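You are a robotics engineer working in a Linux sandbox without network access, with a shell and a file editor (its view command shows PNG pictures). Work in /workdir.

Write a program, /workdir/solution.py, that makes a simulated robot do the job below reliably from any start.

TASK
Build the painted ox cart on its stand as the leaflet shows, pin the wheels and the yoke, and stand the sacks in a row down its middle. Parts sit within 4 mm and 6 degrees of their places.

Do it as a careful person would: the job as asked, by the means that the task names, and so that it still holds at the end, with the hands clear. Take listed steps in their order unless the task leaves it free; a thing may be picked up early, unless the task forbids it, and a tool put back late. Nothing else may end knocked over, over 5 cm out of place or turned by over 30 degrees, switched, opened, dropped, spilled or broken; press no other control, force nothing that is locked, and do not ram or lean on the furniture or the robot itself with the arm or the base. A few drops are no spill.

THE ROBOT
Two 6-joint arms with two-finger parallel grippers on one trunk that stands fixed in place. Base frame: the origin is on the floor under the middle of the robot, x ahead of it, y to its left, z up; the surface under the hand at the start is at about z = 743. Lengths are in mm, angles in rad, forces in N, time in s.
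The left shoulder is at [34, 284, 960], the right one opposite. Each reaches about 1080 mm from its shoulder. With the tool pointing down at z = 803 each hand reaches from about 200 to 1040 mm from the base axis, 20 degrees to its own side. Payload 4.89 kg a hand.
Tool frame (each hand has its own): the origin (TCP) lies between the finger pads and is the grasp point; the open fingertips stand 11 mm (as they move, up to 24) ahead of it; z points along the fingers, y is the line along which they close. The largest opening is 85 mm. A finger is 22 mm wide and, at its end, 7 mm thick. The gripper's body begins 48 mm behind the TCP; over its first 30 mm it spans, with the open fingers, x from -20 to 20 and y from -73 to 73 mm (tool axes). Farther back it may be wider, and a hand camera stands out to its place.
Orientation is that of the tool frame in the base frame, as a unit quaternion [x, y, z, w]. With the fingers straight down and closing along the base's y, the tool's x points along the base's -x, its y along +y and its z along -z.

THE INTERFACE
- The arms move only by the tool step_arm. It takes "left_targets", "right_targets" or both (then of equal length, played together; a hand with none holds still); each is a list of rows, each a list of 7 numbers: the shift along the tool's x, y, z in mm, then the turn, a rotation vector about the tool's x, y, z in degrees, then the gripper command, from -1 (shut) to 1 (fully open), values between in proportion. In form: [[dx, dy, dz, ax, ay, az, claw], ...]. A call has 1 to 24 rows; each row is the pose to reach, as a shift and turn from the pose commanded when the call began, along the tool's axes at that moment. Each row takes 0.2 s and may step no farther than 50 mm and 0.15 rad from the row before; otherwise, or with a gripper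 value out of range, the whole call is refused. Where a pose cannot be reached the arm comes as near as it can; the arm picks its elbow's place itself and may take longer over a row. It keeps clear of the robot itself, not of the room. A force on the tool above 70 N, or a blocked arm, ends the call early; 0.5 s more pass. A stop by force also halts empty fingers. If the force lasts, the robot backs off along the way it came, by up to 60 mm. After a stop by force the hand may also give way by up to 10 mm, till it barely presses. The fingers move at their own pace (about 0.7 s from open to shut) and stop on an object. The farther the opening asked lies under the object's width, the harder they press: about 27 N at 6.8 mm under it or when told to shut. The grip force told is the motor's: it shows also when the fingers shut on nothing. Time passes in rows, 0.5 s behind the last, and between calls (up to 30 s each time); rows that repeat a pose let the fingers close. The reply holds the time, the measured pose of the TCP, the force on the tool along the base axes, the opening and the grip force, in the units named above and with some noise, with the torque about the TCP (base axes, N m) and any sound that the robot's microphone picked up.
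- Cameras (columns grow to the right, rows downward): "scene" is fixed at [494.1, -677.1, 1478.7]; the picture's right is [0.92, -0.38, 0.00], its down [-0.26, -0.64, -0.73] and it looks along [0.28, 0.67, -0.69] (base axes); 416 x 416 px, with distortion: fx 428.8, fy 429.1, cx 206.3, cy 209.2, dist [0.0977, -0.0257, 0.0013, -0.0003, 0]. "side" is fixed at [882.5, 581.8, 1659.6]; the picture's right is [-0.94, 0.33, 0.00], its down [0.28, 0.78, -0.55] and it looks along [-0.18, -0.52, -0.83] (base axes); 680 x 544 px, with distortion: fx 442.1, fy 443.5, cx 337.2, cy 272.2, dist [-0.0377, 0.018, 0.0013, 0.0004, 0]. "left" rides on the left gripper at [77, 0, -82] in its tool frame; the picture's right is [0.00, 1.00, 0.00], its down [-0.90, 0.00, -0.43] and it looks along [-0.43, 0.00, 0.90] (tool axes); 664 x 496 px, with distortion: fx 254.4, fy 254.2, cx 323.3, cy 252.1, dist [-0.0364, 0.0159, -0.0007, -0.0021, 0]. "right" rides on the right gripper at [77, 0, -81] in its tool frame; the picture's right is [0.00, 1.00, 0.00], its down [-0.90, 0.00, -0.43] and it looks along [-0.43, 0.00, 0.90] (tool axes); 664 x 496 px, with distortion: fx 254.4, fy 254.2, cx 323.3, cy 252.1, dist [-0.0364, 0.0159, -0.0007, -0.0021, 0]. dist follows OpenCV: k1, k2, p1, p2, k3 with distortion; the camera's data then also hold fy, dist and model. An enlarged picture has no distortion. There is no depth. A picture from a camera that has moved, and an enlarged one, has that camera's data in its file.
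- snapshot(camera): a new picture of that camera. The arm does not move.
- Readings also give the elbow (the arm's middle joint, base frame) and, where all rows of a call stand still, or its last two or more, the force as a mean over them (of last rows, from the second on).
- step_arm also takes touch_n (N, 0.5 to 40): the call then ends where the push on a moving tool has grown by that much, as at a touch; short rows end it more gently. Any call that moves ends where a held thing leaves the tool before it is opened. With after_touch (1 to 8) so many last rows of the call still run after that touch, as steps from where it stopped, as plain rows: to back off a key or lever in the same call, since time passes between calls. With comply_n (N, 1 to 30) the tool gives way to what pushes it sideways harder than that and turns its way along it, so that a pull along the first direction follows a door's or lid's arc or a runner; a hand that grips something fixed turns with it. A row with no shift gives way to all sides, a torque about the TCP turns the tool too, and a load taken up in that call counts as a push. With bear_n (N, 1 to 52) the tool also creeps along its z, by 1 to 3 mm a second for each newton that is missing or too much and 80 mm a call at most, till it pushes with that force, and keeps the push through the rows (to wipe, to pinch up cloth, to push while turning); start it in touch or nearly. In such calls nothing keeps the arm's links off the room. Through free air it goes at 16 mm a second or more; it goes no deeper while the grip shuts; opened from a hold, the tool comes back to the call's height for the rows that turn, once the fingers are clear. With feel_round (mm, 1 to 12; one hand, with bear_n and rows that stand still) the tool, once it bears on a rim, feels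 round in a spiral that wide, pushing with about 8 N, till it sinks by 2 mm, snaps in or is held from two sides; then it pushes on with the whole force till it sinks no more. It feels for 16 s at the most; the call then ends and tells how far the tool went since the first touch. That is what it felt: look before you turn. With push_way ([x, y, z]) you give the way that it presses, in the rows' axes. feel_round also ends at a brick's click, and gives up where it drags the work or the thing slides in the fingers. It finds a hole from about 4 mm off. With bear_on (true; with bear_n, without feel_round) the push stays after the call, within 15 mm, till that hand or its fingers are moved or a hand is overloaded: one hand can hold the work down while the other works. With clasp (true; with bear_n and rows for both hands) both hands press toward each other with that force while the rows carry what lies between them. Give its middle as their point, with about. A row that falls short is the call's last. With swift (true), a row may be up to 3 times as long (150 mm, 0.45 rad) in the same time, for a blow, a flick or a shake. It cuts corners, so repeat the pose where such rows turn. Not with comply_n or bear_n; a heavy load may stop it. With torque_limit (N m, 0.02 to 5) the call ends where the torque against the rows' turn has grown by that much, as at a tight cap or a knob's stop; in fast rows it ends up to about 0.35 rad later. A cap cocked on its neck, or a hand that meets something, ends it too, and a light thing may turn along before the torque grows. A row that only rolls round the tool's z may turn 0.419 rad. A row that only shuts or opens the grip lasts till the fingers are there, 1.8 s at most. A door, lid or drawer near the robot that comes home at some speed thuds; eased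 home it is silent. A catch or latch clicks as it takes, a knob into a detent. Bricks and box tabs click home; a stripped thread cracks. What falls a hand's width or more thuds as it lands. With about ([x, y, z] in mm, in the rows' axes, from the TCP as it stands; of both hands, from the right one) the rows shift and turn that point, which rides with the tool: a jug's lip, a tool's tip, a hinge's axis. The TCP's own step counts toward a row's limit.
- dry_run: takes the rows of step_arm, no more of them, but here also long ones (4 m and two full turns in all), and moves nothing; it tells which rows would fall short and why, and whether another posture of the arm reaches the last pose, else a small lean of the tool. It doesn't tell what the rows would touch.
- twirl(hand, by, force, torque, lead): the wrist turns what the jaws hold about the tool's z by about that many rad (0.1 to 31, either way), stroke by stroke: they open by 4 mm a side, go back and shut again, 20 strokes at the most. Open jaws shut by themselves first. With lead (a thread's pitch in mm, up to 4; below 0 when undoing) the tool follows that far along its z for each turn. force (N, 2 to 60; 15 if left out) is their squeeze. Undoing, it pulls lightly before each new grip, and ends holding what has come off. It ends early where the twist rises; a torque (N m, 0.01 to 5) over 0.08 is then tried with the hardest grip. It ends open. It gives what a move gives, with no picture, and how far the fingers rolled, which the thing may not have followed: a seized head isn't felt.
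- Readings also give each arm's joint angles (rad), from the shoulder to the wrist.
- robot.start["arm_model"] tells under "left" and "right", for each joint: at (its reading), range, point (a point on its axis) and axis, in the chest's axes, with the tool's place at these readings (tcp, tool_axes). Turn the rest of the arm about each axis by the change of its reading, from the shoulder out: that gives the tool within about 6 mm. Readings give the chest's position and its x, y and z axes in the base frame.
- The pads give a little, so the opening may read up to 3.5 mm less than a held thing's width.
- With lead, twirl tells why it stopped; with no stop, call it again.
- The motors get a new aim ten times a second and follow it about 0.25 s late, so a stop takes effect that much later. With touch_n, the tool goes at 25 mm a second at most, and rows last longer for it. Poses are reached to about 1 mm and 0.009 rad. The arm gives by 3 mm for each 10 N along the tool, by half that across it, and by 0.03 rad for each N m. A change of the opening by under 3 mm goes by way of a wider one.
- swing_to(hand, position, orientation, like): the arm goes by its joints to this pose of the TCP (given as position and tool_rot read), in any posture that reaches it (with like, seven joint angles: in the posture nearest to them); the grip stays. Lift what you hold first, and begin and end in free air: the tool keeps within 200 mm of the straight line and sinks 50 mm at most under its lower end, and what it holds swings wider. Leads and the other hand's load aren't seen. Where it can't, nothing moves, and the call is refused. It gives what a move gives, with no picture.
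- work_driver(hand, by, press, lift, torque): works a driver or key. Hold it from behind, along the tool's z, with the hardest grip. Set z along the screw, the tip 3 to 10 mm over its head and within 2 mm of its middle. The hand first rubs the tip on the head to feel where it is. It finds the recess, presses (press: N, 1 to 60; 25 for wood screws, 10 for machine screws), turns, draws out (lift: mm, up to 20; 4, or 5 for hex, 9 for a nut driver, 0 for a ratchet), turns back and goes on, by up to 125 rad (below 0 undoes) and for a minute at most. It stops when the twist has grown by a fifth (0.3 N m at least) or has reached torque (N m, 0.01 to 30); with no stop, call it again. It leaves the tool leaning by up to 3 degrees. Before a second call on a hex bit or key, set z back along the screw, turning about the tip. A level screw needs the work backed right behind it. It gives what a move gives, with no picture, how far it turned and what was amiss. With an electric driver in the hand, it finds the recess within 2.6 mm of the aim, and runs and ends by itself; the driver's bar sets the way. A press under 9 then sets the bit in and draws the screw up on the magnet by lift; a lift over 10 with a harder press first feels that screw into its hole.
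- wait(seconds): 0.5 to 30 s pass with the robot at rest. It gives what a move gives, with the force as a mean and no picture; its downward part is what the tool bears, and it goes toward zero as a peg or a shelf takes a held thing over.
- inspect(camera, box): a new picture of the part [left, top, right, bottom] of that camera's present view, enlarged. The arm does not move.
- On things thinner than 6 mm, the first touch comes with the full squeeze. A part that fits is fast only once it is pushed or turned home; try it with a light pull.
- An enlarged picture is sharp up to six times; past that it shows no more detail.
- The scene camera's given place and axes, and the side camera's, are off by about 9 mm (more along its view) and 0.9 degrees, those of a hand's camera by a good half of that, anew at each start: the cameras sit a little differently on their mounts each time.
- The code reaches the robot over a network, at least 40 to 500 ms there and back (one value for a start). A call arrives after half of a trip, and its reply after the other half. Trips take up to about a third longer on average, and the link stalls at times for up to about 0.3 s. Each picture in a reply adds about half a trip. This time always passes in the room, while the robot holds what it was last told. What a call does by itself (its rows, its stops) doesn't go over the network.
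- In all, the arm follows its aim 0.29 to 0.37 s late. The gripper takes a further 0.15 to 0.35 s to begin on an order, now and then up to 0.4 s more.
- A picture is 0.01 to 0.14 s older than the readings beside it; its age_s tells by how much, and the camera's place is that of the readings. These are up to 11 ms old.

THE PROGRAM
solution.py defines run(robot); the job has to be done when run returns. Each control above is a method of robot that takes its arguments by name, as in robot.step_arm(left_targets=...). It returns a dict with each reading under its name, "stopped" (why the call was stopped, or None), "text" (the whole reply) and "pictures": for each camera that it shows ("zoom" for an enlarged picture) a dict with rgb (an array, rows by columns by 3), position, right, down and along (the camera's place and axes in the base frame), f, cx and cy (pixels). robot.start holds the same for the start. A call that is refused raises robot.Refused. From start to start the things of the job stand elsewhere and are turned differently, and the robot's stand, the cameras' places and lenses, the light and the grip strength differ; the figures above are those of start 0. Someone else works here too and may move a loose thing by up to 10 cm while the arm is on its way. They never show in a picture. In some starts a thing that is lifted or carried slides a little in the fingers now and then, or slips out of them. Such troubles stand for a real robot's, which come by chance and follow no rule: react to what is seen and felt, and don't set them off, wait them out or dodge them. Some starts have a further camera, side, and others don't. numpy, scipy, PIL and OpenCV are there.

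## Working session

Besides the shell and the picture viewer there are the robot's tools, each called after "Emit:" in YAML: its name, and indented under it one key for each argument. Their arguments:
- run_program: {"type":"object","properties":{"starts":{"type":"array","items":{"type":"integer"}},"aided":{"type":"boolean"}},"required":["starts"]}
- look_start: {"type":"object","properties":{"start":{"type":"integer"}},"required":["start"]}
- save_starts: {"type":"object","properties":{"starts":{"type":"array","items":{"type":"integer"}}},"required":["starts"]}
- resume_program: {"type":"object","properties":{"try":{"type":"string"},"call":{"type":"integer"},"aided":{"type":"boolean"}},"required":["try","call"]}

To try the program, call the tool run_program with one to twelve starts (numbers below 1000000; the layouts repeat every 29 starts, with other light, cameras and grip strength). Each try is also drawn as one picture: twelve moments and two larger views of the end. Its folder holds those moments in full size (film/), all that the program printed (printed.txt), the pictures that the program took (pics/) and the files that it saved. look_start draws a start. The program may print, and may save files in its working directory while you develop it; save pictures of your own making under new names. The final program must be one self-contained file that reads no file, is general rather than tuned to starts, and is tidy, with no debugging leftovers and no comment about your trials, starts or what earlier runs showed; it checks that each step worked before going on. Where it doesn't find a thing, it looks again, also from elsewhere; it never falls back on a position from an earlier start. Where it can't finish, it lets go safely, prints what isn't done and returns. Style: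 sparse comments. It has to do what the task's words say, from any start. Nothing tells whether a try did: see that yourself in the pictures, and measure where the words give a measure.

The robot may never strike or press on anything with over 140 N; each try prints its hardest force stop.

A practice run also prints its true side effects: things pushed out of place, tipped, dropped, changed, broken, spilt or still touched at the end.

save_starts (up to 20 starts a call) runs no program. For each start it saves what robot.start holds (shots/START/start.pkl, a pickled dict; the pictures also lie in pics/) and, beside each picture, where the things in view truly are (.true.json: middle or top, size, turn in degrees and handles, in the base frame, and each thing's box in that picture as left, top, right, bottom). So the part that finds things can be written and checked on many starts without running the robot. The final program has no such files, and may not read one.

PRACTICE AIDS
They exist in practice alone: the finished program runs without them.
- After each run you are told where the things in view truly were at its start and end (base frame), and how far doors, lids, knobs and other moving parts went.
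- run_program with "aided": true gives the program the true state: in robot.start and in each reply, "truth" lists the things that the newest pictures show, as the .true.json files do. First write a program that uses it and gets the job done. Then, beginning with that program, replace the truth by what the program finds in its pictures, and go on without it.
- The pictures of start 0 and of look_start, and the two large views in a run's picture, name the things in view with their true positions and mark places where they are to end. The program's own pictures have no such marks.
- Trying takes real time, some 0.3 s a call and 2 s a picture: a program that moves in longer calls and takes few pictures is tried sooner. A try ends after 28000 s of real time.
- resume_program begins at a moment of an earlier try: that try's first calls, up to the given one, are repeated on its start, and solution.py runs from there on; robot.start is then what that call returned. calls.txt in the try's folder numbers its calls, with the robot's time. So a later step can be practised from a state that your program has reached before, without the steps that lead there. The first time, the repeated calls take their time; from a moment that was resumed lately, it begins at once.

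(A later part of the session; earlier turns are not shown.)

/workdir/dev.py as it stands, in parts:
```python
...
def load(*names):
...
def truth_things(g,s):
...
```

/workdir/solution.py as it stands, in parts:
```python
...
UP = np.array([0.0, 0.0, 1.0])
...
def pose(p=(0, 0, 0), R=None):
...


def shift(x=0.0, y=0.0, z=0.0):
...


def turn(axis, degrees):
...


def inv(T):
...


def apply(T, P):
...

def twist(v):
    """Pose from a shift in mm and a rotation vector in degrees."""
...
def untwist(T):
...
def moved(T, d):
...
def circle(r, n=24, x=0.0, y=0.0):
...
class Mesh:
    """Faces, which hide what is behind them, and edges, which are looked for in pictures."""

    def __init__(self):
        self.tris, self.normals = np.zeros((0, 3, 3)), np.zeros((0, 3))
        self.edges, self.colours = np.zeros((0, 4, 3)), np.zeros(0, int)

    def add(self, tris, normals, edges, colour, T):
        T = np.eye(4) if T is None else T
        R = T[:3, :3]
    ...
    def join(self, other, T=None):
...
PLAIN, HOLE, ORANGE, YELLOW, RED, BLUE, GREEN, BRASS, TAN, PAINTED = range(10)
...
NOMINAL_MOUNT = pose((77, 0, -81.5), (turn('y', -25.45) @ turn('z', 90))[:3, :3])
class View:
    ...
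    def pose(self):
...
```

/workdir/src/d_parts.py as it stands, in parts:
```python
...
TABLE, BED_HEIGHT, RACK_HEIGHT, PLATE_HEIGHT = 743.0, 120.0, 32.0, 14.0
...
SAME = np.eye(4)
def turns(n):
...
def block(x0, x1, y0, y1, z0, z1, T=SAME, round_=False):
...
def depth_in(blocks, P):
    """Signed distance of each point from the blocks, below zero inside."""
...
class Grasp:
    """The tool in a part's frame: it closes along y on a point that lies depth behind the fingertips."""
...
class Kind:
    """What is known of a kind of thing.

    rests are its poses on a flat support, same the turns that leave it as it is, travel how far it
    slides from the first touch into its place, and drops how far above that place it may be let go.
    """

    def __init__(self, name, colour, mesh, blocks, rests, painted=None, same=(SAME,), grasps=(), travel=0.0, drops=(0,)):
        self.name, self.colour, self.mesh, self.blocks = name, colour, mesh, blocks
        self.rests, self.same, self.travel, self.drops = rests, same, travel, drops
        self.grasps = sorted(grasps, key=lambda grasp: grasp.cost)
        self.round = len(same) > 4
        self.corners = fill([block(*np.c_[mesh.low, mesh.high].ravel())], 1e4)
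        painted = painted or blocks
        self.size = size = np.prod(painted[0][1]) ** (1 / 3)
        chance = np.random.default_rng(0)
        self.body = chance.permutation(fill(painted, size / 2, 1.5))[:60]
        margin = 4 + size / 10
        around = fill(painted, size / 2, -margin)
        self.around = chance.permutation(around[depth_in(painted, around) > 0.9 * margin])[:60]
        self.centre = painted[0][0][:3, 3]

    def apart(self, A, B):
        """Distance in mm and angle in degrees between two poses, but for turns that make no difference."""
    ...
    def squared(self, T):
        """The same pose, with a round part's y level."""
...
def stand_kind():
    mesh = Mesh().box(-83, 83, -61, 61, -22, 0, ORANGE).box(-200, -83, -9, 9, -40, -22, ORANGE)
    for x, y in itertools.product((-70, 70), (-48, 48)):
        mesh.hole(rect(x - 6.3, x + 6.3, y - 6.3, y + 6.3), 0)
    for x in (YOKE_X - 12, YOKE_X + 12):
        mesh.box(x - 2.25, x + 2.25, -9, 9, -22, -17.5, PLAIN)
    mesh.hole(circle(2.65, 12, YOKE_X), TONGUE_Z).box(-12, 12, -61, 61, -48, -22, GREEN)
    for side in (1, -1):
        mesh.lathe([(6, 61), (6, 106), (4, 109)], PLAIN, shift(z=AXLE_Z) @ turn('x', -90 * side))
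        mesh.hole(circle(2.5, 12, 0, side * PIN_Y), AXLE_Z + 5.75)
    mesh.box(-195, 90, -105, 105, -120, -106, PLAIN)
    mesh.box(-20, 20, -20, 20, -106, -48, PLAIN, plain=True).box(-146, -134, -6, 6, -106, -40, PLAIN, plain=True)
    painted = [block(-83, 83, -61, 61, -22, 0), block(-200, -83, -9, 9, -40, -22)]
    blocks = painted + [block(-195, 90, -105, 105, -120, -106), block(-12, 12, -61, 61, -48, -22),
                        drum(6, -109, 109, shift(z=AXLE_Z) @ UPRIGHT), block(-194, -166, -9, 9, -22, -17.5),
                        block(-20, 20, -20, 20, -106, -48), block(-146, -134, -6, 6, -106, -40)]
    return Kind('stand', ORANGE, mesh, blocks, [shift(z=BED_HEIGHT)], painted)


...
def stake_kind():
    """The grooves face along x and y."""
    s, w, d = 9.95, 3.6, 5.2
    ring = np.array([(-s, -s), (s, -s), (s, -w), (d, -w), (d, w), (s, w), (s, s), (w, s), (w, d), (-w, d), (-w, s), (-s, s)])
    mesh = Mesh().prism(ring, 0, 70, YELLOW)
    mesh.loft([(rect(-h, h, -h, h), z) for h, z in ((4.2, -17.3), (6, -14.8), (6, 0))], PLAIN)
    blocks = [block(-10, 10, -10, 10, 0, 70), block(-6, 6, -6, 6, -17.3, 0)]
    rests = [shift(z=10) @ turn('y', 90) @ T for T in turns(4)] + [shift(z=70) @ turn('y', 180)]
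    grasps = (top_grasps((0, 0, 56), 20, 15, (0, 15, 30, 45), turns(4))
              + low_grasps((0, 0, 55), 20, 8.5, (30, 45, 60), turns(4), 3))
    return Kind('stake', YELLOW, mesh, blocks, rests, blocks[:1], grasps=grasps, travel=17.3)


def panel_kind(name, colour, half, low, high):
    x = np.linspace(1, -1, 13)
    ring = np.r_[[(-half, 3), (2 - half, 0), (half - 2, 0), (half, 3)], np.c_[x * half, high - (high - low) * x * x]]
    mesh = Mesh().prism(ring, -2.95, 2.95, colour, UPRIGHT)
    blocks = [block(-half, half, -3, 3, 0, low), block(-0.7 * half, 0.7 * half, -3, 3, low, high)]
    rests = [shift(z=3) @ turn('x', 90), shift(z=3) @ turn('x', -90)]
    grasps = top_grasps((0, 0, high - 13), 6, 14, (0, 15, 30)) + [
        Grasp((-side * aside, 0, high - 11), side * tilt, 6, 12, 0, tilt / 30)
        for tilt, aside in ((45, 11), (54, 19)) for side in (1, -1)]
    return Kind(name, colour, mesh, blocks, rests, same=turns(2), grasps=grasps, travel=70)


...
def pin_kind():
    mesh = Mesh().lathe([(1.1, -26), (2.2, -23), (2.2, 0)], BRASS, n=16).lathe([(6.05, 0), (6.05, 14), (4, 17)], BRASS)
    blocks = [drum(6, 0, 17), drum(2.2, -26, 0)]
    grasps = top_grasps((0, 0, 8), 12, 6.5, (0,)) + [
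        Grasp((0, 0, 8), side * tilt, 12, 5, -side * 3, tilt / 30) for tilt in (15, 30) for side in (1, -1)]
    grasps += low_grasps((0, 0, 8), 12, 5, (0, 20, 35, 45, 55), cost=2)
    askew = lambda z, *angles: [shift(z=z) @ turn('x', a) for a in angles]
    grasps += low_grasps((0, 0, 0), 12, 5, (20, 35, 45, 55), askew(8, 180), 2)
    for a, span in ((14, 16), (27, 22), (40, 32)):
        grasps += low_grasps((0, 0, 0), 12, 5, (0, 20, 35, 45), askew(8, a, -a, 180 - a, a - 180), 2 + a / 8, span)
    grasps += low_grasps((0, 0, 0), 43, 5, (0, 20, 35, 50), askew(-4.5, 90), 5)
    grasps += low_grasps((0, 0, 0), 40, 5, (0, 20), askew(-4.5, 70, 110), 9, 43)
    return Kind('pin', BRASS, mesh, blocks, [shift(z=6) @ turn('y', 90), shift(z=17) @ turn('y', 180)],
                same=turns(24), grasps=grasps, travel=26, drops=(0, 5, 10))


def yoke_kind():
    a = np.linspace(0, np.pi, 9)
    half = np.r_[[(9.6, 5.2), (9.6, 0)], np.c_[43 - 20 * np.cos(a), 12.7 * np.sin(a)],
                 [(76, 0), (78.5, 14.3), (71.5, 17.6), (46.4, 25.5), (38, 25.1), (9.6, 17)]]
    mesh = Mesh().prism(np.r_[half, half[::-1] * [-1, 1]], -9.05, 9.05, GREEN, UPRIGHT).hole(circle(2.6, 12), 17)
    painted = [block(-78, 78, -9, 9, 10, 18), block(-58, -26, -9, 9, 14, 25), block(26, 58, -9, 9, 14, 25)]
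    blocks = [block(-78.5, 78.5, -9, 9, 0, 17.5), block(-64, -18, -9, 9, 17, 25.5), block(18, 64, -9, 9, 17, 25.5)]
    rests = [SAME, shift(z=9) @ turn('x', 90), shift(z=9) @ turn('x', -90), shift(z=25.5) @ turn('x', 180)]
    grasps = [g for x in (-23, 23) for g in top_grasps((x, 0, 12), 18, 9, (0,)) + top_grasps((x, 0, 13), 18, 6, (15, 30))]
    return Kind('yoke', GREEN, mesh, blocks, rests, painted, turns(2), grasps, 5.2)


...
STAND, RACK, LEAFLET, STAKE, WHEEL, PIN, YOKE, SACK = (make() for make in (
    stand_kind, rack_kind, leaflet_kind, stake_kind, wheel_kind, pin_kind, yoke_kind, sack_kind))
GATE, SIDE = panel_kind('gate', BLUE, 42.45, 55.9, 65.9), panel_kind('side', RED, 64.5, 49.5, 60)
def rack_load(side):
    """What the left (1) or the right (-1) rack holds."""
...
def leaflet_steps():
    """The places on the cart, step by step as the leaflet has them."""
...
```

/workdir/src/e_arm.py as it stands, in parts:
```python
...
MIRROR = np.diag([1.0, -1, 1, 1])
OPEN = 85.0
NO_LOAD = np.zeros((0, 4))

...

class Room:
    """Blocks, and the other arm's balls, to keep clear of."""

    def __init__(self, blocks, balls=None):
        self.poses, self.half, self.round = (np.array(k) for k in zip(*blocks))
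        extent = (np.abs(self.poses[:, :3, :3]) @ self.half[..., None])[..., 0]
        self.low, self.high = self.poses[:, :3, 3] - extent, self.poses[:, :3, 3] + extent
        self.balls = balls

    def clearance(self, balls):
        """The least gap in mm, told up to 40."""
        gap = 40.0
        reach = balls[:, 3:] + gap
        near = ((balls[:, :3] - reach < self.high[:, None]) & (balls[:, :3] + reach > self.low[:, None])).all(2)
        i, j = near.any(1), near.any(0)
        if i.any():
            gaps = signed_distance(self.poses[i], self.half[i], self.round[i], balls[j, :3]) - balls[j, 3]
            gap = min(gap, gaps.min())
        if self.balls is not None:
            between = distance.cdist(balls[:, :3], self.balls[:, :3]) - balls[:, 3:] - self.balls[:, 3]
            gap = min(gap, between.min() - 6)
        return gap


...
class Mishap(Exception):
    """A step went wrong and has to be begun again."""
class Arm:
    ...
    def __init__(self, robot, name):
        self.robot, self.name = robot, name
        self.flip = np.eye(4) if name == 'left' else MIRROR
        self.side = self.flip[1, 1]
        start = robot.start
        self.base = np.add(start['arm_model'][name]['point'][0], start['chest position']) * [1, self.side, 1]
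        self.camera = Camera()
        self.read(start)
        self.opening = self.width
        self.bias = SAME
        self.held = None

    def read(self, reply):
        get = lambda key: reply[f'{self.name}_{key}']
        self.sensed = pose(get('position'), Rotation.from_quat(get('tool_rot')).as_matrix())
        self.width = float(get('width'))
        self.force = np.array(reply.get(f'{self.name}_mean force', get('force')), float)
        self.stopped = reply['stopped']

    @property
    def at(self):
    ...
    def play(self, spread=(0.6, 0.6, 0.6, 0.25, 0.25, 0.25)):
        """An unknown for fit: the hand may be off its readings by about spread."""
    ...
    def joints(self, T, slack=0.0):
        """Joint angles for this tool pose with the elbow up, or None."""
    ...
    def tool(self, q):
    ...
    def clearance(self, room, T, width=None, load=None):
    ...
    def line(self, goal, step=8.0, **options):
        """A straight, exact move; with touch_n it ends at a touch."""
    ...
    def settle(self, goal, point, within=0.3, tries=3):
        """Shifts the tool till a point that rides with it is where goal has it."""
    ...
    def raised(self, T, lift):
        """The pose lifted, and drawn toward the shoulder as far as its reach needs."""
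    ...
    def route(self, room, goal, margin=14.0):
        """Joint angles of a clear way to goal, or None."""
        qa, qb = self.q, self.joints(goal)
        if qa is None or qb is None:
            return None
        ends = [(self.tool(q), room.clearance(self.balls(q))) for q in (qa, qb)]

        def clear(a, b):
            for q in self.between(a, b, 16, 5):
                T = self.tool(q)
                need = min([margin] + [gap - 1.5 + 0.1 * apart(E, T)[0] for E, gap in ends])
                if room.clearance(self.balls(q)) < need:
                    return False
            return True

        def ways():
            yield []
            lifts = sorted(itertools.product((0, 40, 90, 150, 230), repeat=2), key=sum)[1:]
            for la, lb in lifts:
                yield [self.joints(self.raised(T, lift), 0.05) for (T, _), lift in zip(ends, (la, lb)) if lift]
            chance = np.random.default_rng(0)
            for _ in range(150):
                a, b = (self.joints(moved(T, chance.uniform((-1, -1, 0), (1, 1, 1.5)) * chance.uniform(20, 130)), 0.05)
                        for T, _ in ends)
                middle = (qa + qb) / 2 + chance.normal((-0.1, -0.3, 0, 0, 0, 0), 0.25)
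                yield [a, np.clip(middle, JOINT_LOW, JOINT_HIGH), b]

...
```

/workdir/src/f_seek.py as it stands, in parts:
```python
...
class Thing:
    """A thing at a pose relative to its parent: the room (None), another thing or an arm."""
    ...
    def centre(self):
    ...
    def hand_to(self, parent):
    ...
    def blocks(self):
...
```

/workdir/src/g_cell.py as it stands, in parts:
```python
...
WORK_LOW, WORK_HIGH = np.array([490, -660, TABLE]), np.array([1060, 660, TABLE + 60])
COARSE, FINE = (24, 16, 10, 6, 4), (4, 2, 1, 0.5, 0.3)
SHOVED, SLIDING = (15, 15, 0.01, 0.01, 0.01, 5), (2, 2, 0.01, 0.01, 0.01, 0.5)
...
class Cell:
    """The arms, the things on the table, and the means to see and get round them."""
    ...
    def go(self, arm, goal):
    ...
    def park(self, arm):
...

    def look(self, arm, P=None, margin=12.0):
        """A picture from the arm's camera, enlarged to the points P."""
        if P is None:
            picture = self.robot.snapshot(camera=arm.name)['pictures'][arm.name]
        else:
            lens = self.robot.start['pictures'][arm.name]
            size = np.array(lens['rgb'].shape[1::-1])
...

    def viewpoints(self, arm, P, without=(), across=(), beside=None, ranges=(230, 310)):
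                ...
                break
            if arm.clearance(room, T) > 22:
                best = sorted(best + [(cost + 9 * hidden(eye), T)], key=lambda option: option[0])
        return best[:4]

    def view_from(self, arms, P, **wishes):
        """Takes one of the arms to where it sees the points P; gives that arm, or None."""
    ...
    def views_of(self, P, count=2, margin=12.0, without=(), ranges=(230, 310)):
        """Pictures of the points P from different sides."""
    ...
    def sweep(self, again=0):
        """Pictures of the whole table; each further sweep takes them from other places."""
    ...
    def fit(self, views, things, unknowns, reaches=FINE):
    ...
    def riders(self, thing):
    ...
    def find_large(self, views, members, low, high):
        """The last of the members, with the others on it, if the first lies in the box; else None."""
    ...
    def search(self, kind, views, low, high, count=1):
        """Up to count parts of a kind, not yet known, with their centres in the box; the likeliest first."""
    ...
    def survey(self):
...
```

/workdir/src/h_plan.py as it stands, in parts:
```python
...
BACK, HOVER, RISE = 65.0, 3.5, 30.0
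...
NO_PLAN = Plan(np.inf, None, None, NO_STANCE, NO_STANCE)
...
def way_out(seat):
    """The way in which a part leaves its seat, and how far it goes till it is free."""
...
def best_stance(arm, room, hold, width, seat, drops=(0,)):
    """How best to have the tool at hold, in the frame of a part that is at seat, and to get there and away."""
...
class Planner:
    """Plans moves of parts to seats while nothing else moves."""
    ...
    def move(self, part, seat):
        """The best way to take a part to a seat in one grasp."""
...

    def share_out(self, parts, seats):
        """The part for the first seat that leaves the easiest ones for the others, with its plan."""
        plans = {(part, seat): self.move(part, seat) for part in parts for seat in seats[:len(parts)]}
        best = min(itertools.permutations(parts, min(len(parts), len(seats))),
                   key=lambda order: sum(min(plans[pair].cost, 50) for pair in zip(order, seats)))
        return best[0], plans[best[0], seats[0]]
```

```bash
cd /workdir && python3 - <<'E'
p='src/d_parts.py';s=open(p).read()
s=s.replace("""    rests are its poses on a flat support, same the turns that leave it as it is, travel how far it
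    slides from the first touch into its place, and drops how far above that place it may be let go.
""","""    rests are its poses on a flat support, same the turns that leave it as it is, feet the points that go
    in first, travel how far they slide in, and drops how far above its place it may be let go.
""")
s=s.replace("same=(SAME,), grasps=(), travel=0.0, drops=(0,)):","same=(SAME,), grasps=(),\n                 travel=0.0, feet=((0, 0, 0),), drops=(0,)):")
s=s.replace("self.rests, self.same, self.travel, self.drops = rests, same, travel, drops","self.rests, self.same, self.travel, self.feet, self.drops = rests, same, travel, np.array(feet, float), drops")
s=s.replace("""    return Kind('stand', ORANGE, mesh, blocks, [shift(z=BED_HEIGHT)], painted)""","""    grasps = [Grasp((0, 0, 0), tilt, 18, 8, 0, abs(tilt) / 30, shift(-150, 0, -30) @ T, 22) for T in turns(2) for tilt in (0, 25, -25)]
    return Kind('stand', ORANGE, mesh, blocks, [shift(z=BED_HEIGHT)], painted, grasps=grasps)""")
s=s.replace("grasps=grasps, travel=17.3)","grasps=grasps, travel=17.3, feet=[(0, 0, -17.3)])")
s=s.replace("same=turns(2), grasps=grasps, travel=70)","same=turns(2), grasps=grasps, travel=70,\n                feet=[(half - 3, 0, 0), (3 - half, 0, 0)])")
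s=s.replace("travel=26, drops=(0, 5, 10))","travel=26, feet=[(0, 0, -26)], drops=(0, 5, 10))")
s=s.replace("painted, turns(2), grasps, 5.2)","painted, turns(2), grasps, 5.2, [(9.6, 0, 0), (-9.6, 0, 0)])")
open(p,'w').write(s)

p='src/e_arm.py';s=open(p).read()
s=s.replace("""class Room:""","""def gap_between(a, b):
    return (distance.cdist(a[:, :3], b[:, :3]) - a[:, 3:] - b[:, 3]).min()


def lowest(balls):
    return (balls[:, 2] - balls[:, 3]).min()


class Room:""")
s=s.replace("""        if self.balls is not None:
            between = distance.cdist(balls[:, :3], self.balls[:, :3]) - balls[:, 3:] - self.balls[:, 3]
            gap = min(gap, between.min() - 6)
        return gap
""","""        return gap if self.balls is None else min(gap, gap_between(balls, self.balls) - 12)
""")
s=s.replace("OPEN = 85.0\n","OPEN, HEADROOM = 85.0, TABLE + 95\n")
old=s[s.index("        ends = [(self.tool(q), room"):s.index("        def ways():")]
s=s.replace(old,"""        ends = [(self.tool(q), room.clearance(self.balls(q)), lowest(self.balls(q))) for q in (qa, qb)]

        def clear(a, b):
            for q in self.between(a, b, 16, 5):
                p, balls = self.tool(q)[:3, 3], self.balls(q)
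                need = min([margin] + [gap - 1.5 + 0.1 * np.linalg.norm(p - E[:3, 3]) for E, gap, _ in ends])
                floor = min([HEADROOM] + [z - 10 + 0.5 * np.linalg.norm((p - E[:3, 3])[:2]) for E, _, z in ends])
                if lowest(balls) < floor or room.clearance(balls) < need:
                    return False
            return True

""")
s=s.replace("for (T, _), lift in zip(ends, (la, lb))","for (T, *_), lift in zip(ends, (la, lb))").replace("                        for T, _ in ends)","                        for T, *_ in ends)")
s=s.replace("""        self.stopped = reply['stopped']
""","""        self.torque = np.array(get('wrist_torque'), float)
        self.stopped = reply['stopped']
""")
s=s.replace("""        self.held = None

    def read""","""        self.held = self.grasp = None

    def read""")
open(p,'w').write(s)

p='src/g_cell.py';s=open(p).read()
s=s.replace("            if arm.clearance(room, T) > 22:\n","            balls = arm.balls(arm.joints(T))\n            if lowest(balls) > HEADROOM and room.clearance(balls) > 22:\n")
s=s.replace("""    def look(self, arm""","""    def make_way(self, arm, poses):
        \"\"\"Sends the other arm off if it is near where this one is to work.\"\"\"
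        other = self.other(arm)
        qs = [q for q in map(arm.joints, poses) if q is not None]
        if any(gap_between(arm.balls(q), other.balls(other.q)) < 35 for q in qs):
            if not (self.park(other) or self.park(arm) and self.park(other)):
                raise Mishap(f'the {other.name} arm is in the way')

    def look(self, arm""")
open(p,'w').write(s)

p='src/h_plan.py';s=open(p).read()
old=s[s.index("    def share_out"):]
s=s.replace(old,'''    def share_out(self, parts, seats):
        """The part for the first seat that leaves the easiest ones for the others, with its plan."""
        plans = {(part, seat): self.move(part, seat) for part in parts for seat in seats[:len(parts)]}
        best = min(itertools.permutations(parts, min(len(parts), len(seats))),
                   key=lambda order: sum(min(plans[pair].cost, 40 - k) for k, pair in enumerate(zip(order, seats))))
        return best[0], plans[best[0], seats[0]]

    def spots(self, part):
        """Free places on the table for the part, the roomiest first."""
        things = [t for t in self.cell.things if t is not part]
        edge = max(t.at[0, 3] for t in things if t.kind is LEAFLET)
        P = fill([block(edge - 400, edge - 160, -460, 460, TABLE + 20, TABLE + 20)], 20)
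        free = depth_in([b for t in things for b in t.blocks()], P) - part.kind.mesh.radius
        rank = np.where(free > 12, np.minimum(free, 70) - 0.08 * np.abs(P[:, 1]), -np.inf)
        for _ in range(12):
            if np.isfinite(rank.max()):
                p = P[rank.argmax()]
                rank[np.linalg.norm(P - p, axis=1) < 70] = -np.inf
                rest = part.kind.rests[0]
                yield from (Thing(part.kind, shift(*p[:2], TABLE) @ yaw @ rest) for yaw in turns(8))

    def detour(self, parts, seat):
        """The best (cost, part, spot, plan) to bring a part to a spot from which it can go on to the seat."""
        best = (np.inf, None, None, NO_PLAN)
        for part in parts:
            for spot in self.spots(part):
                first = self.move(part, spot)
                if first.cost < best[0]:
                    best = min(best, (first.cost + self.move(spot, seat).cost, part, spot, first), key=by_cost)
        return best


''')
open(p,'w').write(s)
E
cat > src/i_build.py <<'E'
# ---------------------------------------------------------------- handling the parts

IN_HAND = (3, 0.8, 3, 1.2, 5, 1.2)
IN_SLOT = (0.7, 0.7, 0.2, 1, 1, 2)
ON_TABLE = (4, 4, 0.3, 0.5, 0.5, 6)
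IN_SEAT = (0.3, 0.3, 0.1, 0.4, 0.4, 1.5)
ANY_WAY = (3, 3, 3, 4, 4, 4)
SEEN = 0.42


def spun_like(kind, T, model):
    """T, turned as the kind allows to be most like the model."""
    if not kind.round:
        return min((T @ S for S in kind.same), key=lambda option: apart(option, model)[1])
    R = T[:3, :3].T @ model[:3, :3]
    return T @ turn('z', np.degrees(np.arctan2(R[1, 0] - R[0, 1], R[0, 0] + R[1, 1])))


def bounds(thing):
    return apply(thing.at, thing.kind.corners)


def mouths(seat):
    """Where the part's feet enter its seat."""
    out, travel = way_out(seat)
    return apply(seat.at, seat.kind.feet) + out * travel


def rims(seat):
    ring = np.c_[circle(12, 6), np.full(6, 2.0)] @ seat.at[:3, :3].T
    return (mouths(seat)[:, None] + ring).reshape(-1, 3)


class Hands(Cell):
    """Takes parts and puts them into their seats."""

    def __init__(self, robot):
        super().__init__(robot)
        self.seats, self.doubts = [], []

    def seat_of(self, part):
        """The seat in which the part sits, if any."""
        for seat in self.seats:
            if seat.kind is part.kind and part.parent is self.stand:
                off, turned = part.kind.apart(part.at, seat.at)
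                if off < 3 and turned < 5:
                    return seat
        return None

    def doubt(self, thing, why):
        if thing not in self.doubts:
            self.doubts.append(thing)
        return Mishap(why)

    def sight(self, arm, part):
        """Measures a part that lies before the open hand."""
        views, holder = [self.look(arm, bounds(part), 25)], part.parent
        before = part.at
        if holder:
            self.fit(views, [holder, *self.riders(holder)], [holder.play((3, 3, 0.01, 0.01, 0.01, 1))], (6, 3, 1.5))
        tried, start = [], part.local
        for k, spin in enumerate(turns(4 if part.kind is STAKE else 1)):
            part.local = start @ spin
            unknown = part.play(SLIDING if part is self.stand else IN_SLOT if holder else ON_TABLE)
            support, = self.fit(views, [part], [unknown], FINE[1:] if holder else (6, *FINE))
            tried.append((support + 0.04 * (k == 0), part.local))
        support, part.local = max(tried, key=by_cost)
        note('sight', part.kind.name, [t[0] for t in tried], untwist(inv(before) @ part.at))  #dev
        if support < SEEN:
            part.local = start
            raise self.doubt(part, f'the {part.kind.name} is not where it was')
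        if part.kind.apart(before, part.at)[1] > 25:
            raise Mishap(f'the {part.kind.name} is turned another way')

    def seize(self, part, arm, grasp, stance):
        """Closes the hand on a part."""
        seat = part.at @ stance.spin
        grip = seat @ grasp.T
        self.make_way(arm, [grip, grip @ shift(z=-BACK), arm.raised(grip, 60)])
        arm.opening = min(grasp.span + 2 * stance.gap, OPEN)
        self.go(arm, grip @ shift(z=-BACK))
        self.sight(arm, part)
        part.local = part.local @ inv(part.at) @ spun_like(part.kind, part.at, seat)
        grip = part.at @ grasp.T
        try:
            arm.line(grip @ shift(z=-48))
            if arm.run([grip @ shift(z=-d) for d in (42, 36, 30, 24, 18, 13, 9, 6, 4, 2, 1, 0)], comply_n=30, touch_n=5):
                note('touch on the way in', untwist(inv(grip) @ arm.at), arm.force)  #dev
                if apart(arm.at, grip)[0] > 3:
                    raise self.doubt(part, f'the hand met something on its way to the {part.kind.name}')
                arm.line(moved(arm.at, 1.5 * UP))
            arm.grip(0)
            note('grip', arm.width, untwist(inv(grip) @ arm.at), arm.force)  #dev
            if not max(grasp.width - 5, 2) < arm.width < grasp.span + 2.5:
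                raise self.doubt(part, f'the grip on the {part.kind.name} is wrong')
        except Mishap:
            self.release(arm, grasp.span + 2 * stance.gap)
            raise

    def release(self, arm, opening):
        arm.grip(min(opening, OPEN))
        arm.line(arm.at @ shift(z=-BACK))

    def pick(self, part, plan):
        arm, grasp = plan.arm, plan.grasp
        self.seize(part, arm, grasp, plan.take)
        out, travel = way_out(part)
        hover = moved(arm.at, out * (travel + HOVER))
        lie = part.local, part.parent
        part.hand_to(arm)
        part.local = twist(untwist(part.local @ grasp.T) * (1, 0, 1, 0, 1, 0)) @ inv(grasp.T)
        arm.held, arm.grasp = part, grasp
        if arm.line(hover, 5, touch_n=15):
            (part.local, part.parent), arm.held = lie, None
            self.release(arm, grasp.span + 2 * plan.take.gap)
            raise self.doubt(part, f'the {part.kind.name} is stuck')
        arm.line(arm.raised(hover, RISE))

    def guides(self, seat):
        """The parts on the cart that take the feet of the part for this seat, with their own seats."""
        return [(t, self.seat_of(t)) for t in self.riders(seat.parent)
                if self.seat_of(t) and depth_in(t.blocks(), mouths(seat)).min() < 1]

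    def gauge(self, arm, seat, watchers, reaches=FINE):
        """Measures the held part against its seat, in the pictures of these arms."""
        part, holder = arm.held, seat.parent
        P = np.concatenate([bounds(part), rims(seat)])
        views = [self.look(each, P, 14) for each in watchers]
        guides = [guide for guide, _ in self.guides(seat)]
        start, before = part.local, (holder.local, [g.local for g in guides])

        def measure(slip):
            holder.local = before[0]
            for guide, local in zip(guides, before[1]):
                guide.local = local
            pivot = pose(apply(start, arm.grasp.point))
            part.local = pivot @ slip @ inv(pivot) @ start
            unknowns = [part.play(IN_HAND, arm.grasp.point), holder.play(SLIDING, apply(inv(holder.at), P.mean(0)))]
            unknowns += [each.play() for each in watchers] + [guide.play(IN_SEAT, np.zeros(3)) for guide in guides]
            return self.fit(views, [part, holder, *guides], unknowns, reaches)

        support = measure(SAME)
        if support[0] < SEEN + 0.1:
            slips = [shift(x, 0, z) @ turn('y', a) for x, z in ((0, 0), (0, 8), (8, 0), (-8, 0)) for a in (0, 15, -15, 35, -35)]
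            support = measure(max(slips, key=lambda slip: measure(slip)[0]))
        part.local = spun_like(part.kind, part.local, start)
        note('gauge', len(views), support, 'in hand', untwist(part.local @ arm.grasp.T), 'holder', untwist(inv(before[0]) @ holder.local)[[0, 1, 5]])  #dev
        if support[1] < SEEN:
            holder.local, part.local = before[0], start
            raise self.doubt(holder, f'the {holder.kind.name} is not where it was')
        if support[0] < SEEN:
            part.local = start
            raise Mishap(f'the {part.kind.name} is not seen in the hand')

    def entry(self, seat):
        """The seat's pose, shifted as its guides are."""
        P, local = mouths(seat), []
        for guide, place in self.guides(seat):
            p = P[depth_in(guide.blocks(), P).argmin()]
            q = apply(guide.at @ inv(spun_like(guide.kind, place.at, guide.at)), p)
            local.append(apply(inv(seat.at), [p, q]))
        if not local:
            return seat.at
        p, q = np.array(local).swapaxes(0, 1)
        slope = np.diff(q[:, 1] - p[:, 1])[0] / np.diff(p[:, 0])[0] if len(p) == 2 else 0
        return seat.at @ shift(*(q - p).mean(0)[:2]) @ turn('z', np.degrees(slope))

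    def hold_stance(self, arm, seat):
        part = arm.held
        stance = best_stance(arm, self.room(), inv(part.local), arm.grasp.span, seat, part.kind.drops if seat.parent else (0,))
        if not np.isfinite(stance.cost):
            raise Mishap(f'the {part.kind.name} cannot be put there as it is held')
        return stance

    def put(self, arm, seat):
        """Slides the held part into its seat and lets go."""
        part = arm.held
        out, travel = way_out(seat)
        stance = self.hold_stance(arm, seat)
        aim = lambda height, probe=SAME: moved(self.entry(seat), out * height) @ probe @ stance.spin @ inv(part.local)
        path = lambda: [arm.raised(aim(travel + HOVER), RISE), aim(travel + HOVER), aim(0), aim(0) @ shift(z=-BACK)]
        self.make_way(arm, path())
        self.go(arm, path()[0])
        watchers = [arm]
        if seat.parent:
            planned = part.local
            self.gauge(arm, seat, watchers, (7, *FINE))
            if np.any(np.array(apart(planned, part.local)) > (2.5, 4)):
                stance = self.hold_stance(arm, seat)
                self.make_way(arm, path())
                self.go(arm, path()[0])
            watcher = self.view_from([self.other(arm)], rims(seat), without=[part], beside=path(),
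                                     across=[(aim(travel) @ NOMINAL_MOUNT)[:3, 3]])
            watchers += [watcher] if watcher else []
        try:
            self.insert(arm, seat, aim, stance.drop, watchers)
        except Mishap:
            if arm.width > 2:
                height = (arm.at - aim(0))[:3, 3] @ out
                arm.line(moved(arm.at, out * max(travel + HOVER - height, 0)))
                arm.line(arm.raised(arm.at, RISE))
            raise
        arm.held = None
        part.local, part.parent = seat.local @ stance.spin, seat.parent
        self.release(arm, arm.grasp.span + 2 * stance.gap)
        self.confirm(part, seat, watchers)

    def insert(self, arm, seat, aim, drop, watchers):
        part = arm.held
        out, travel = way_out(seat)
        lever = 2 * np.abs(part.kind.feet[:, 0]).max()
        chance = np.random.default_rng(len(self.things) + int(abs(arm.force[0]) * 100))
        if arm.line(aim(travel + HOVER), 5, touch_n=5):
            raise Mishap(f'the {part.kind.name} met something on its way')
        for attempt in range(12 if seat.parent else 1):
            if seat.parent and attempt in (0, 1, 6):
                self.gauge(arm, seat, watchers)
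            probe = SAME
            if attempt not in (0, 1, 6):
                x, a, b = chance.normal(size=3) * (0.35 + 0.05 * attempt)
                probe = shift(x, (a + b) / 2 if lever else a) @ turn('z', np.degrees((a - b) / lever) if lever else 0)
            hover = aim(travel + HOVER, probe)
            arm.line(hover, 3)
            arm.settle(hover, apply(part.local, part.kind.feet.mean(0)))
            start, end = arm.at, drop or -1.2
            off = untwist(inv(hover @ part.local) @ start @ part.local)  #dev
            slow = np.arange(travel + HOVER - 1, max(travel - 5, end), -1.0)
            heights = [*slow, *np.linspace(slow[-1], end, int((slow[-1] - end) / 4) + 2)[1:]]
            touched = arm.run([moved(start, out * (h - travel - HOVER)) for h in heights], comply_n=30, touch_n=5)
            short = (arm.at - aim(0))[:3, 3] @ out
            note('insert', attempt, 'off', off, 'short', short, touched, 'then', untwist(inv(aim(short) @ part.local) @ part.at), arm.force, arm.torque)  #dev
            if short < drop + (1.5 if seat.parent else 5):
                return
            arm.line(moved(arm.at, out * (travel + HOVER - short)), 5)
        raise Mishap(f'the {part.kind.name} does not go in')

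    def confirm(self, part, seat, watchers):
        """Looks whether the part has stayed where it was put."""
        holder = seat.parent
        if holder is None:
            self.doubts.append(part)
            return
        views = [self.look(each, bounds(part), 22) for each in watchers]
        unknowns = [part.play(ANY_WAY), holder.play(SLIDING, apply(inv(holder.at), part.centre))]
        support = self.fit(views, [part, holder], unknowns + [each.play() for each in watchers])
        part.local = spun_like(part.kind, part.local, seat.local)
        note('confirm', support, untwist(inv(spun_like(part.kind, seat.local, part.local)) @ part.local))  #dev
        if min(support) < SEEN or holder is self.stand and not self.seat_of(part):
            raise self.doubt(part, f'the {part.kind.name} does not sit right')


E
cat > src/j_run.py <<'E'
# ---------------------------------------------------------------- the job

class Builder(Hands):

    def __init__(self, robot):
        super().__init__(robot)
        self.steps, self.sweeps, self.drawn = [], 1, np.zeros(3)

    def loose(self, kind):
        return [t for t in self.things if t.kind is kind and not self.seat_of(t)]

    def open_seats(self, seats):
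        taken = [self.seat_of(t) for t in self.things]
        return [seat for seat in seats if seat not in taken]

    def views_round(self, centre, reach):
        if reach < 60:
            return self.views_of(fill([block(-25, 25, -25, 25, -10, 25, pose(centre))], 25), 2, 20)
        return self.views_of(fill([block(-reach, reach, -reach, reach, 0, 0, shift(*centre[:2], TABLE + 40))], reach / 2), 3, ranges=(300, 380))

    def next_sweep(self):
        self.sweeps += 1
        return self.sweep(self.sweeps)

    def refind_holder(self, holder):
        """Finds the stand or a rack anew, with what it bears."""
        group = [holder, *self.riders(holder)]
        middle = apply(holder.at, holder.kind.mesh.middle)
        for wide in (False, True):
            views = self.next_sweep() if wide else self.views_round(middle, 180)
            start = holder.local
            self.fit(views, group, [holder.play((8, 8, 0.01, 0.01, 0.01, 3))], COARSE[1:])
            if self.fit(views, group, [holder.play(SLIDING)], (4, 2, 1.5))[0] > 0.55:
                return
            holder.local = start
            members = [(t.kind, t.local) for t in group]
            everything, self.things = self.things, [t for t in self.things if t not in group]
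            found = self.find_large(views, members, holder.centre - (150, 150, 20), holder.centre + (150, 150, 20))
            self.things = everything
            if found:
                holder.local = found[0].local
                if self.fit(views, group, [holder.play(SLIDING)], (4, 2, 1.5))[0] > 0.55:
                    return
                holder.local = start
        raise self.doubt(holder, f'the {holder.kind.name} is not found')

    def lodge(self, part):
        """Enters a part that was found, as on the cart if it is on its way into a seat."""
        self.things.append(part)
        for seat in self.seats:
            if seat.kind is part.kind:
                x, y, z = apply(inv(seat.at), part.at[:3, 3])
                if np.hypot(x, y) < 4 and -3 < z < seat.kind.travel and part.kind.apart(part.at, seat.at)[1] < 12:
                    part.hand_to(self.stand)

    def look_for(self, kind, centre, near=False):
        """Looks for a part round a point, and then all over the table."""
        for reach in (40,) if near else (40, 170, 0, 0):
            if reach:
                views = self.views_round(centre, reach)
                low = np.maximum(centre - (reach, reach, 4 * reach), WORK_LOW - (60, 0, 0))
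                found = self.search(kind, views, low, centre + (reach, reach, 40))
            else:
                found = self.search(kind, self.next_sweep(), WORK_LOW - (60, 0, 0), WORK_HIGH + (100, 0, 150))
            if found and reach != 40:
                found = [self.look_for(kind, found[0].centre, True)]
            if any(found):
                return found[0]
        return None

    def examine(self, part):
        """Makes sure where a part is."""
        if part.parent is not None:
            self.refind_holder(part.parent)
            views, start = self.views_of(bounds(part), 2, 22, [part]), part.local
            support, = self.fit(views, [part], [part.play(ANY_WAY)], (6, *FINE))
            note('examine', part.kind.name, support, untwist(inv(start) @ part.local))  #dev
            if support > SEEN + 0.1:
                return
            part.local = start
        self.things.remove(part)
        found = self.look_for(part.kind, part.centre)
        note('looked for', part.kind.name, found and (found.centre, found.at[:3, 2], found.centre - part.centre))  #dev
        if found:
            self.lodge(found)

    def clear_doubts(self):
        for arm in self.arms:
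            if arm.held and arm.width < 2:
                part, arm.held = arm.held, None
                part.hand_to(None)
                self.doubts.append(part)
                arm.grip(40)
        while self.doubts:
            thing = self.doubts.pop()
            if thing.kind in (STAND, RACK):
                self.refind_holder(thing)
            elif thing in self.things:
                self.examine(thing)

    def slide_stand(self, way):
        """Draws the stand along the table by its tongue."""
        stand, room = self.stand, self.room()
        ends = [Thing(STAND, moved(stand.at, d)) for d in (0 * way, way)]
        options = []
        for arm, grasp in itertools.product(self.arms, STAND.grasps):
            here = best_stance(arm, room, grasp.T, grasp.span, ends[0])
            there = best_stance(arm, self.room(without=[stand, *self.riders(stand)]), grasp.T, grasp.span, ends[1])
            options.append((grasp.cost + here.cost + there.cost, arm, grasp, here))
        cost, arm, grasp, stance = min(options, key=by_cost)
        if not np.isfinite(cost):
            raise Mishap('the stand cannot be taken hold of')
        self.seize(stand, arm, grasp, stance)
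        start = arm.at
        try:
            arm.line(moved(start, way), 2, touch_n=25)
            note('slid', untwist(inv(start) @ arm.at), arm.force, arm.torque)  #dev
        finally:
            gone = (arm.at - start)[:3, 3] * (1, 1, 0)
            stand.local, self.drawn = moved(stand.local, gone), self.drawn + gone
            self.doubts.append(stand)
            self.release(arm, grasp.span + 2 * stance.gap)

    def way_nearer(self, parts, seats, cost):
        """The least shift of the stand that makes the first seat easy to reach, or None."""
        stand, home = self.stand, self.stand.local
        others = [b for t in self.things if stand not in (t, t.parent) for b in t.blocks()]
        plate = fill(stand.blocks()[2:3], 7)
        tight = min(depth_in(others, plate).min() - 0.5, 5)
        best = (cost - 1.5, None)
        for far, side in itertools.product((15, 25, 35, 44, 60, 80), (0, 25, -25)):
            way = -far * turn('z', side)[:3, 0]
            if all(depth_in(others, plate + k * way).min() > tight for k in (0.25, 0.5, 0.75, 1)):
                stand.local = moved(home, way)
                planner = Planner(self)
                cost = min(planner.move(part, seats[0]).cost for part in parts)
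                best = min(best, (cost + far / 25 + 3 * (far > 45), way), key=by_cost)
        stand.local = home
        return best[1]

    def put_by(self, arm):
        """Sets the held part down: into a rack if it has a slot there, else on the table."""
        part = arm.held
        slots = [Thing(kind, T, rack) for rack, side in zip((t for t in self.things if t.kind is RACK), (1, -1))
                 for kind, T in rack_load(side) if kind is part.kind]
        slots = [slot for slot in slots if all(np.linalg.norm(t.centre - slot.centre) > 15 for t in self.things if t.parent is not arm)]
        room, hold = self.room(), inv(part.local)
        for seats in (slots, list(Planner(self).spots(part))):
            options = [(best_stance(arm, room, hold, arm.grasp.span, seat).cost, seat) for seat in seats]
            cost, seat = min(options, key=by_cost, default=(np.inf, None))
            if np.isfinite(cost):
                return self.put(arm, seat)
        raise Mishap(f'there is no place to set the {part.kind.name} down')

    def advance(self, seat, fails):
        """Does the next thing toward filling a seat."""
        kind = seat.kind
        holder = next((arm for arm in self.arms if arm.held), None)
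        if holder:
            return self.put(holder, seat) if holder.held.kind is kind and holder.grasp.mounts and fails % 3 != 2 else self.put_by(holder)
        parts = self.loose(kind)
        if not parts:
            found = self.look_for(kind, self.stand.centre)
            if found is None:
                raise Mishap(f'no {kind.name} is found')
            return self.lodge(found)
        seats = [seat] + [other for other in self.open_seats(self.seats) if other.kind is kind and other is not seat]
        planner = Planner(self)
        part, plan = planner.share_out(parts, seats)
        if kind in (GATE, SIDE) and plan.cost > 5 and not self.drawn.any():
            way = self.way_nearer(parts, seats, plan.cost)
            note('draw nearer', plan.cost, way)  #dev
            if way is not None:
                return self.slide_stand(way)
        if plan.cost > 13:
            cost, other, spot, first = planner.detour(parts, seat)
            if cost < 2 * plan.cost:
                part, seat, plan = other, spot, first
        if plan.arm is None:
            raise Mishap(f'no way is found to bring a {kind.name} to its place')
        note('==', kind.name, plan.arm.name, plan.cost, part.centre, '->', seat.centre, 'z', (part.at @ plan.take.spin @ plan.grasp.T)[:3, 2], (seat.at @ plan.put.spin @ plan.grasp.T)[:3, 2], plan.take.gap, plan.put.gap, plan.put.drop)  #dev
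        self.pick(part, plan)
        self.put(plan.arm, seat)

    def fill(self, seat):
        fails = 0
        for _ in range(14):
            try:
                self.clear_doubts()
                if not self.open_seats([seat]):
                    return True
                self.advance(seat, fails)
            except Mishap as mishap:
                print(f'Trying again: {mishap}.')
                note('mishap')  #dev
                fails += 1
        return False

    def review(self):
        """Looks the cart over from all sides, and doubts what doesn't seem to sit right."""
        P = np.concatenate([bounds(t) for t in self.riders(self.stand)])
        views = self.views_of(P, 4, 10, self.riders(self.stand), (280, 350))
        self.fit(views, [self.stand], [self.stand.play(SLIDING)], (4, 2, 1))
        for part in self.riders(self.stand):
            start = part.local
            support, = self.fit(views, [part], [part.play((1.5, 1.5, 1.5, 2, 2, 2))], (3, 1.5, 1))
            note('review', part.kind.name, support, untwist(inv(start) @ part.local))  #dev
            if support < SEEN or not self.seat_of(part):
                self.doubts.append(part)
            part.local = start

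    def build(self):
        self.survey()
        if self.unseen:
            raise Mishap('the stand, the racks or the leaflet are not found')
        note('survey', [(t.kind.name, t.centre) for t in self.things if t.parent is None])  #dev
        for name, kind, places in leaflet_steps():
            seats = sorted((Thing(kind, T, self.stand) for T in places), key=lambda seat: -seat.centre[0])
            self.steps += [(name, seat) for seat in seats]
        self.seats = [seat for _, seat in self.steps]
        self.doubts = self.loose(PIN)
        for _ in range(3):
            for seat in self.seats:
                if not self.fill(seat):
                    return
                if np.linalg.norm(self.drawn) > 46 and seat.kind is SIDE:
                    self.slide_stand(-self.drawn)
            self.review()
            self.clear_doubts()
            if not self.open_seats(self.seats):
                return

    def finish(self):
        for arm in self.arms:
            for _ in range(2):
                try:
                    if arm.held and arm.width > 2:
                        self.put_by(arm)
                except Mishap as mishap:
                    print(f'Trying again: {mishap}.')
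        for arm in self.arms + self.arms[:1]:
            self.park(arm)


def run(robot):
    builder = Builder(robot)
    try:
        builder.build()
    except (Mishap, robot.Refused) as trouble:
        print(f'Stopped: {trouble}.')
    builder.finish()
    undone = [name for name, seat in builder.steps if builder.open_seats([seat])]
    if undone or not builder.steps:
        print('Not done:', ', '.join(undone) or 'the whole cart')
    else:
        print('The cart is built, pinned and loaded.')
E
cat > devlog.py <<'E'
import pickle as _pk
_LOG=[None]
def _fmt(x):
    if isinstance(x,(float,np.floating)): return f'{x:.2f}'.rstrip('0').rstrip('.') if abs(x)<30 else f'{x:.0f}'
    if isinstance(x,(list,tuple,np.ndarray)): return '['+' '.join(map(_fmt,x))+']'
    return str(x)
def note(*a):
    L=_LOG[0];line=f'{L.n} {L.t:.0f}s '+' '.join(map(_fmt,a))
    if L.notes: L.notes.write(line+'\n');L.notes.flush()
    else: print(line)
class _Log:
    def __init__(s,robot):
        s.r=robot;s.Refused=robot.Refused;s.start=robot.start;s.f=open('replies.pkl','wb');s.notes=open('notes.txt','w');s.put('start',{},robot.start);s.n=0;s.t=0
    def put(s,name,kw,r):
        r=dict(r);r['pictures']={k:{a:(cv2.imencode('.png',b)[1] if a=='rgb' else b) for a,b in p.items()} for k,p in (r.get('pictures') or {}).items()}
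        _pk.dump((name,kw,r),s.f);s.f.flush()
    def __getattr__(s,name):
        def call(**kw):
            r=getattr(s.r,name)(**kw);s.n+=1;s.t=r.get('time',s.t);s.put(name,kw,r)
            if r.get('stopped') and 'as much as was asked' not in r['stopped']: note('STOP',r['stopped'])
            return r
        return call
_run=run
def run(robot):
    _LOG[0]=_Log(robot)
    _run(_LOG[0])
E
cat > build.sh <<'E'
#!/bin/bash
# build.sh dev [extra.py] | final
cd /workdir
if [ "$1" = final ]; then cat src/*.py | grep -v '#dev$' > solution.py; else cat src/*.py $2 devlog.py > solution.py; fi
python3 -m py_compile solution.py && wc -l solution.py
E
chmod +x build.sh; ./build.sh dev; python3 -m pyflakes solution.py 2>&1 | head
```

```text
1997 solution.py
python3.13: No module named pyflakes
```

```bash
cd /workdir && cat > mock.py <<'E'
"""kinematic mock: no pictures, perfect perception; exercises planning and control flow"""
from dev import *; load()
g=globals();VERB=os.environ.get('V')
def note(*a):
    if VERB or a[0] in('draw nearer',): print('   ',*[np.round(x,1) if isinstance(x,(float,np.ndarray)) else x for x in a])
class Robot:
    class Refused(Exception): pass
    def __init__(s,n):
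        s.start=pickle.load(open(f'shots/{n}/start.pkl','rb'));s.r={k:v for k,v in s.start.items() if k!='pictures'};s.t=0;s.calls=0;s.pics=0
    def step_arm(s,**kw):
        h='left' if 'left_targets' in kw else 'right';rows=kw[h+'_targets'];T0=pose(s.r[h+'_position'],Rotation.from_quat(s.r[h+'_tool_rot']).as_matrix());prev=T0
        assert 1<=len(rows)<=24
        for r in rows:
            T=T0@twist(r[:6]);d,a=apart(prev,T);prev=T
            if d>50 or a>8.59: raise s.Refused(f'row {d} {a}')
            s.t+=max(.2,d/25 if 'touch_n' in kw else 0)
            arm=B.arms[h=='right']
            if arm.joints(T,.06) is None: print('   unreachable row',h,T[:3,3],T[:3,2])
        s.t+=1;s.calls+=1;s.r[h+'_position']=T[:3,3];s.r[h+'_tool_rot']=Rotation.from_matrix(T[:3,:3]).as_quat();w=(rows[-1][6]+1)*42.5
        s.r[h+'_width']=w if w>0 else s.w
        return dict(s.r)
    def wait(s,seconds): return dict(s.r)
class V:
    def __init__(s,arm): s.pose=arm.at@NOMINAL_MOUNT
def look(self,arm,P=None,margin=0): self.robot.pics+=1;self.robot.t+=.5;return V(arm)
def survey(self):
    self.sweep();self.things=truth_things(g,N);self.stand=self.things[0];self.unseen=[]
    if N in LF: [t for t in self.things if t.kind is LEAFLET][0].local=shift(*LF[N][:2],743)@turn('z',LF[N][2])
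    for _ in range(2):
        sp=list(Planner(self).spots(Thing(SACK)));self.things.append(sp[-1])
LF={0:(994,48,2),1:(1007,8,2),2:(1011,-108,1),3:(968,56,5),5:(953,-43,3),7:(1015,76,1),11:(998,112,5),12:(1004,-81,-1),20:(1014,-44,-2),21:(1016,-3,-1),18:(1015,0,0),26:(1015,0,0)}
Cell.look=look;Cell.survey=survey;Cell.fit=lambda self,views,things,*a:[.8]*len(things)
_ex=Builder.examine
def examine(self,part):
    self.search=lambda kind,*a:[Thing(kind,kind.squared(part.at))];_ex(self,part)
Builder.examine=examine
_sz=Hands.seize
def seize(self,part,arm,grasp,st): self.robot.w=grasp.width;self.robot.n=getattr(self.robot,'n',0)+1;_sz(self,part,arm,grasp,st)
Hands.seize=seize
_in=Builder.__init__
def init(self,r): global B;B=self;_in(self,r)
Builder.__init__=init
if __name__=='__main__':
  for N in map(int,sys.argv[1:]):
    R=Robot(N);t0=time.time();print(N,end=' ');run(R);print(f'   robot {R.t:.0f}s calls {R.calls} pics {R.pics} picks {R.n} cpu {time.time()-t0:.0f}s',flush=True)
E
V=1 ./py mock.py 0 2>&1 | grep -vE "^ +(sight|grip|gauge|insert|confirm|review)" | cut -c1-200
```

```text
0     survey [('stand', array([849.46,   8.35, 852.  ])), ('rack', array([767.93, 264.49, 759.  ])), ('rack', array([ 802.81, -277.2 ,  759.  ])), ('leaflet', array([1072.54,   50.74,  882.38])), ('yo
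    looked for pin (array([733.14, 400.3 , 749.  ]), array([ 0.86, -0.52,  0.  ]), array([0., 0., 0.]))
    looked for pin (array([ 702. , -261. ,  782.5]), array([0., 0., 1.]), array([0., 0., 0.]))
    looked for pin (array([552.81, -37.13, 749.  ]), array([0.14, 0.99, 0.  ]), array([0., 0., 0.]))
    == stake left 1.7 [664.1 194.8 810. ] -> [925.5  46.1 898. ] z [ 0.   0.5 -0.9] [ 0.5 -0.1 -0.9] 6.0 6.0 0
    == stake right 1.5 [ 682.6 -311.4  810. ] -> [912.1 -48.9 898. ] z [ 0.5 -0.2 -0.9] [ 0.5 -0.1 -0.9] 6.0 6.0 0
    == stake left 0.4 [672.  344.6 810. ] -> [786.8  65.6 898. ] z [ 0. -0. -1.] [ 0. -0. -1.] 6.0 6.0 0
    == stake right 0.6 [ 736.3 -171.3  810. ] -> [773.5 -29.4 898. ] z [ 0.  0. -1.] [ 0. -0. -1.] 6.0 6.0 0
    == gate right 3.7 [ 758. -260.  789.] -> [918.8  -1.4 891. ] z [-0.3 -0.7 -0.7] [ 0.1  0.7 -0.7] 6.0 6.0 0
    == gate left 0.9 [720. 267. 789.] -> [780.1  18.1 891. ] z [ 0.  0. -1.] [-0. -0. -1.] 6.0 6.0 0
    == side left 1.0 [815.5 216.9 785.8] -> [856.1  55.9 887.8] z [ 0.3 -0.  -1. ] [ 0.3 -0.  -1. ] 6.0 6.0 0
    == side right 1.1 [ 865.6 -253.1  785.8] -> [842.8 -39.2 887.8] z [ 0.2 -0.1 -1. ] [ 0.3 -0.  -1. ] 6.0 6.0 0
    == wheel left 1.5 [822.  311.7 816. ] -> [858.9  75.2 828. ] z [-0.  -0.8 -0.6] [-0.1 -0.8 -0.6] 6.0 6.0 0
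    == wheel right 1.7 [ 833.  -342.3  816. ] -> [840.1 -58.5 828. ] z [ 0.3  0.8 -0.6] [ 0.1  0.8 -0.6] 6.0 6.0 0
    == pin left 7.2 [733.1 400.3 749. ] -> [862.8 103.4 842.5] z [-0.5  0.3 -0.8] [-0.1 -0.8 -0.6] 6.0 6.0 5
    == pin right 6.6 [552.8 -37.1 749. ] -> [836.1 -86.7 842.5] z [-0.1 -0.7 -0.7] [ 0.1  0.7 -0.7] 6.0 6.0 5
    == yoke left 2.5 [864. 436. 757.] -> [671.2  33.4 849.8] z [ 0.3  0.  -1. ] [-0.  -0.3 -1. ] 6.0 6.0 0
    == pin right 4.3 [ 702.  -261.   782.5] -> [671.2  33.4 861.3] z [ 0.  0. -1.] [ 0.  0. -1.] 6.0 6.0 0
    == sack right 2.0 [ 734. -420.  772.] -> [891.6   2.4 892. ] z [ 0.5 -0.1 -0.9] [ 0.5 -0.1 -0.9] 6.0 6.0 0
    == sack right 1.6 [ 834. -460.  772.] -> [849.5   8.3 892. ] z [ 0.3 -0.1 -1. ] [ 0.3  0.  -1. ] 6.0 6.0 0
    == sack left 1.9 [ 594. -163.  772.] -> [807.4  14.3 892. ] z [ 0. -0. -1.] [ 0. -0. -1.] 6.0 6.0 0
The cart is built, pinned and loaded.
   robot 920s calls 285 pics 120 picks 17 cpu 22s
```

```bash
cd /workdir && ./build.sh dev && (nohup ./py mock.py $(seq 1 28) > /tmp/mock.out 2>&1 &)
```

```text
1997 solution.py
```

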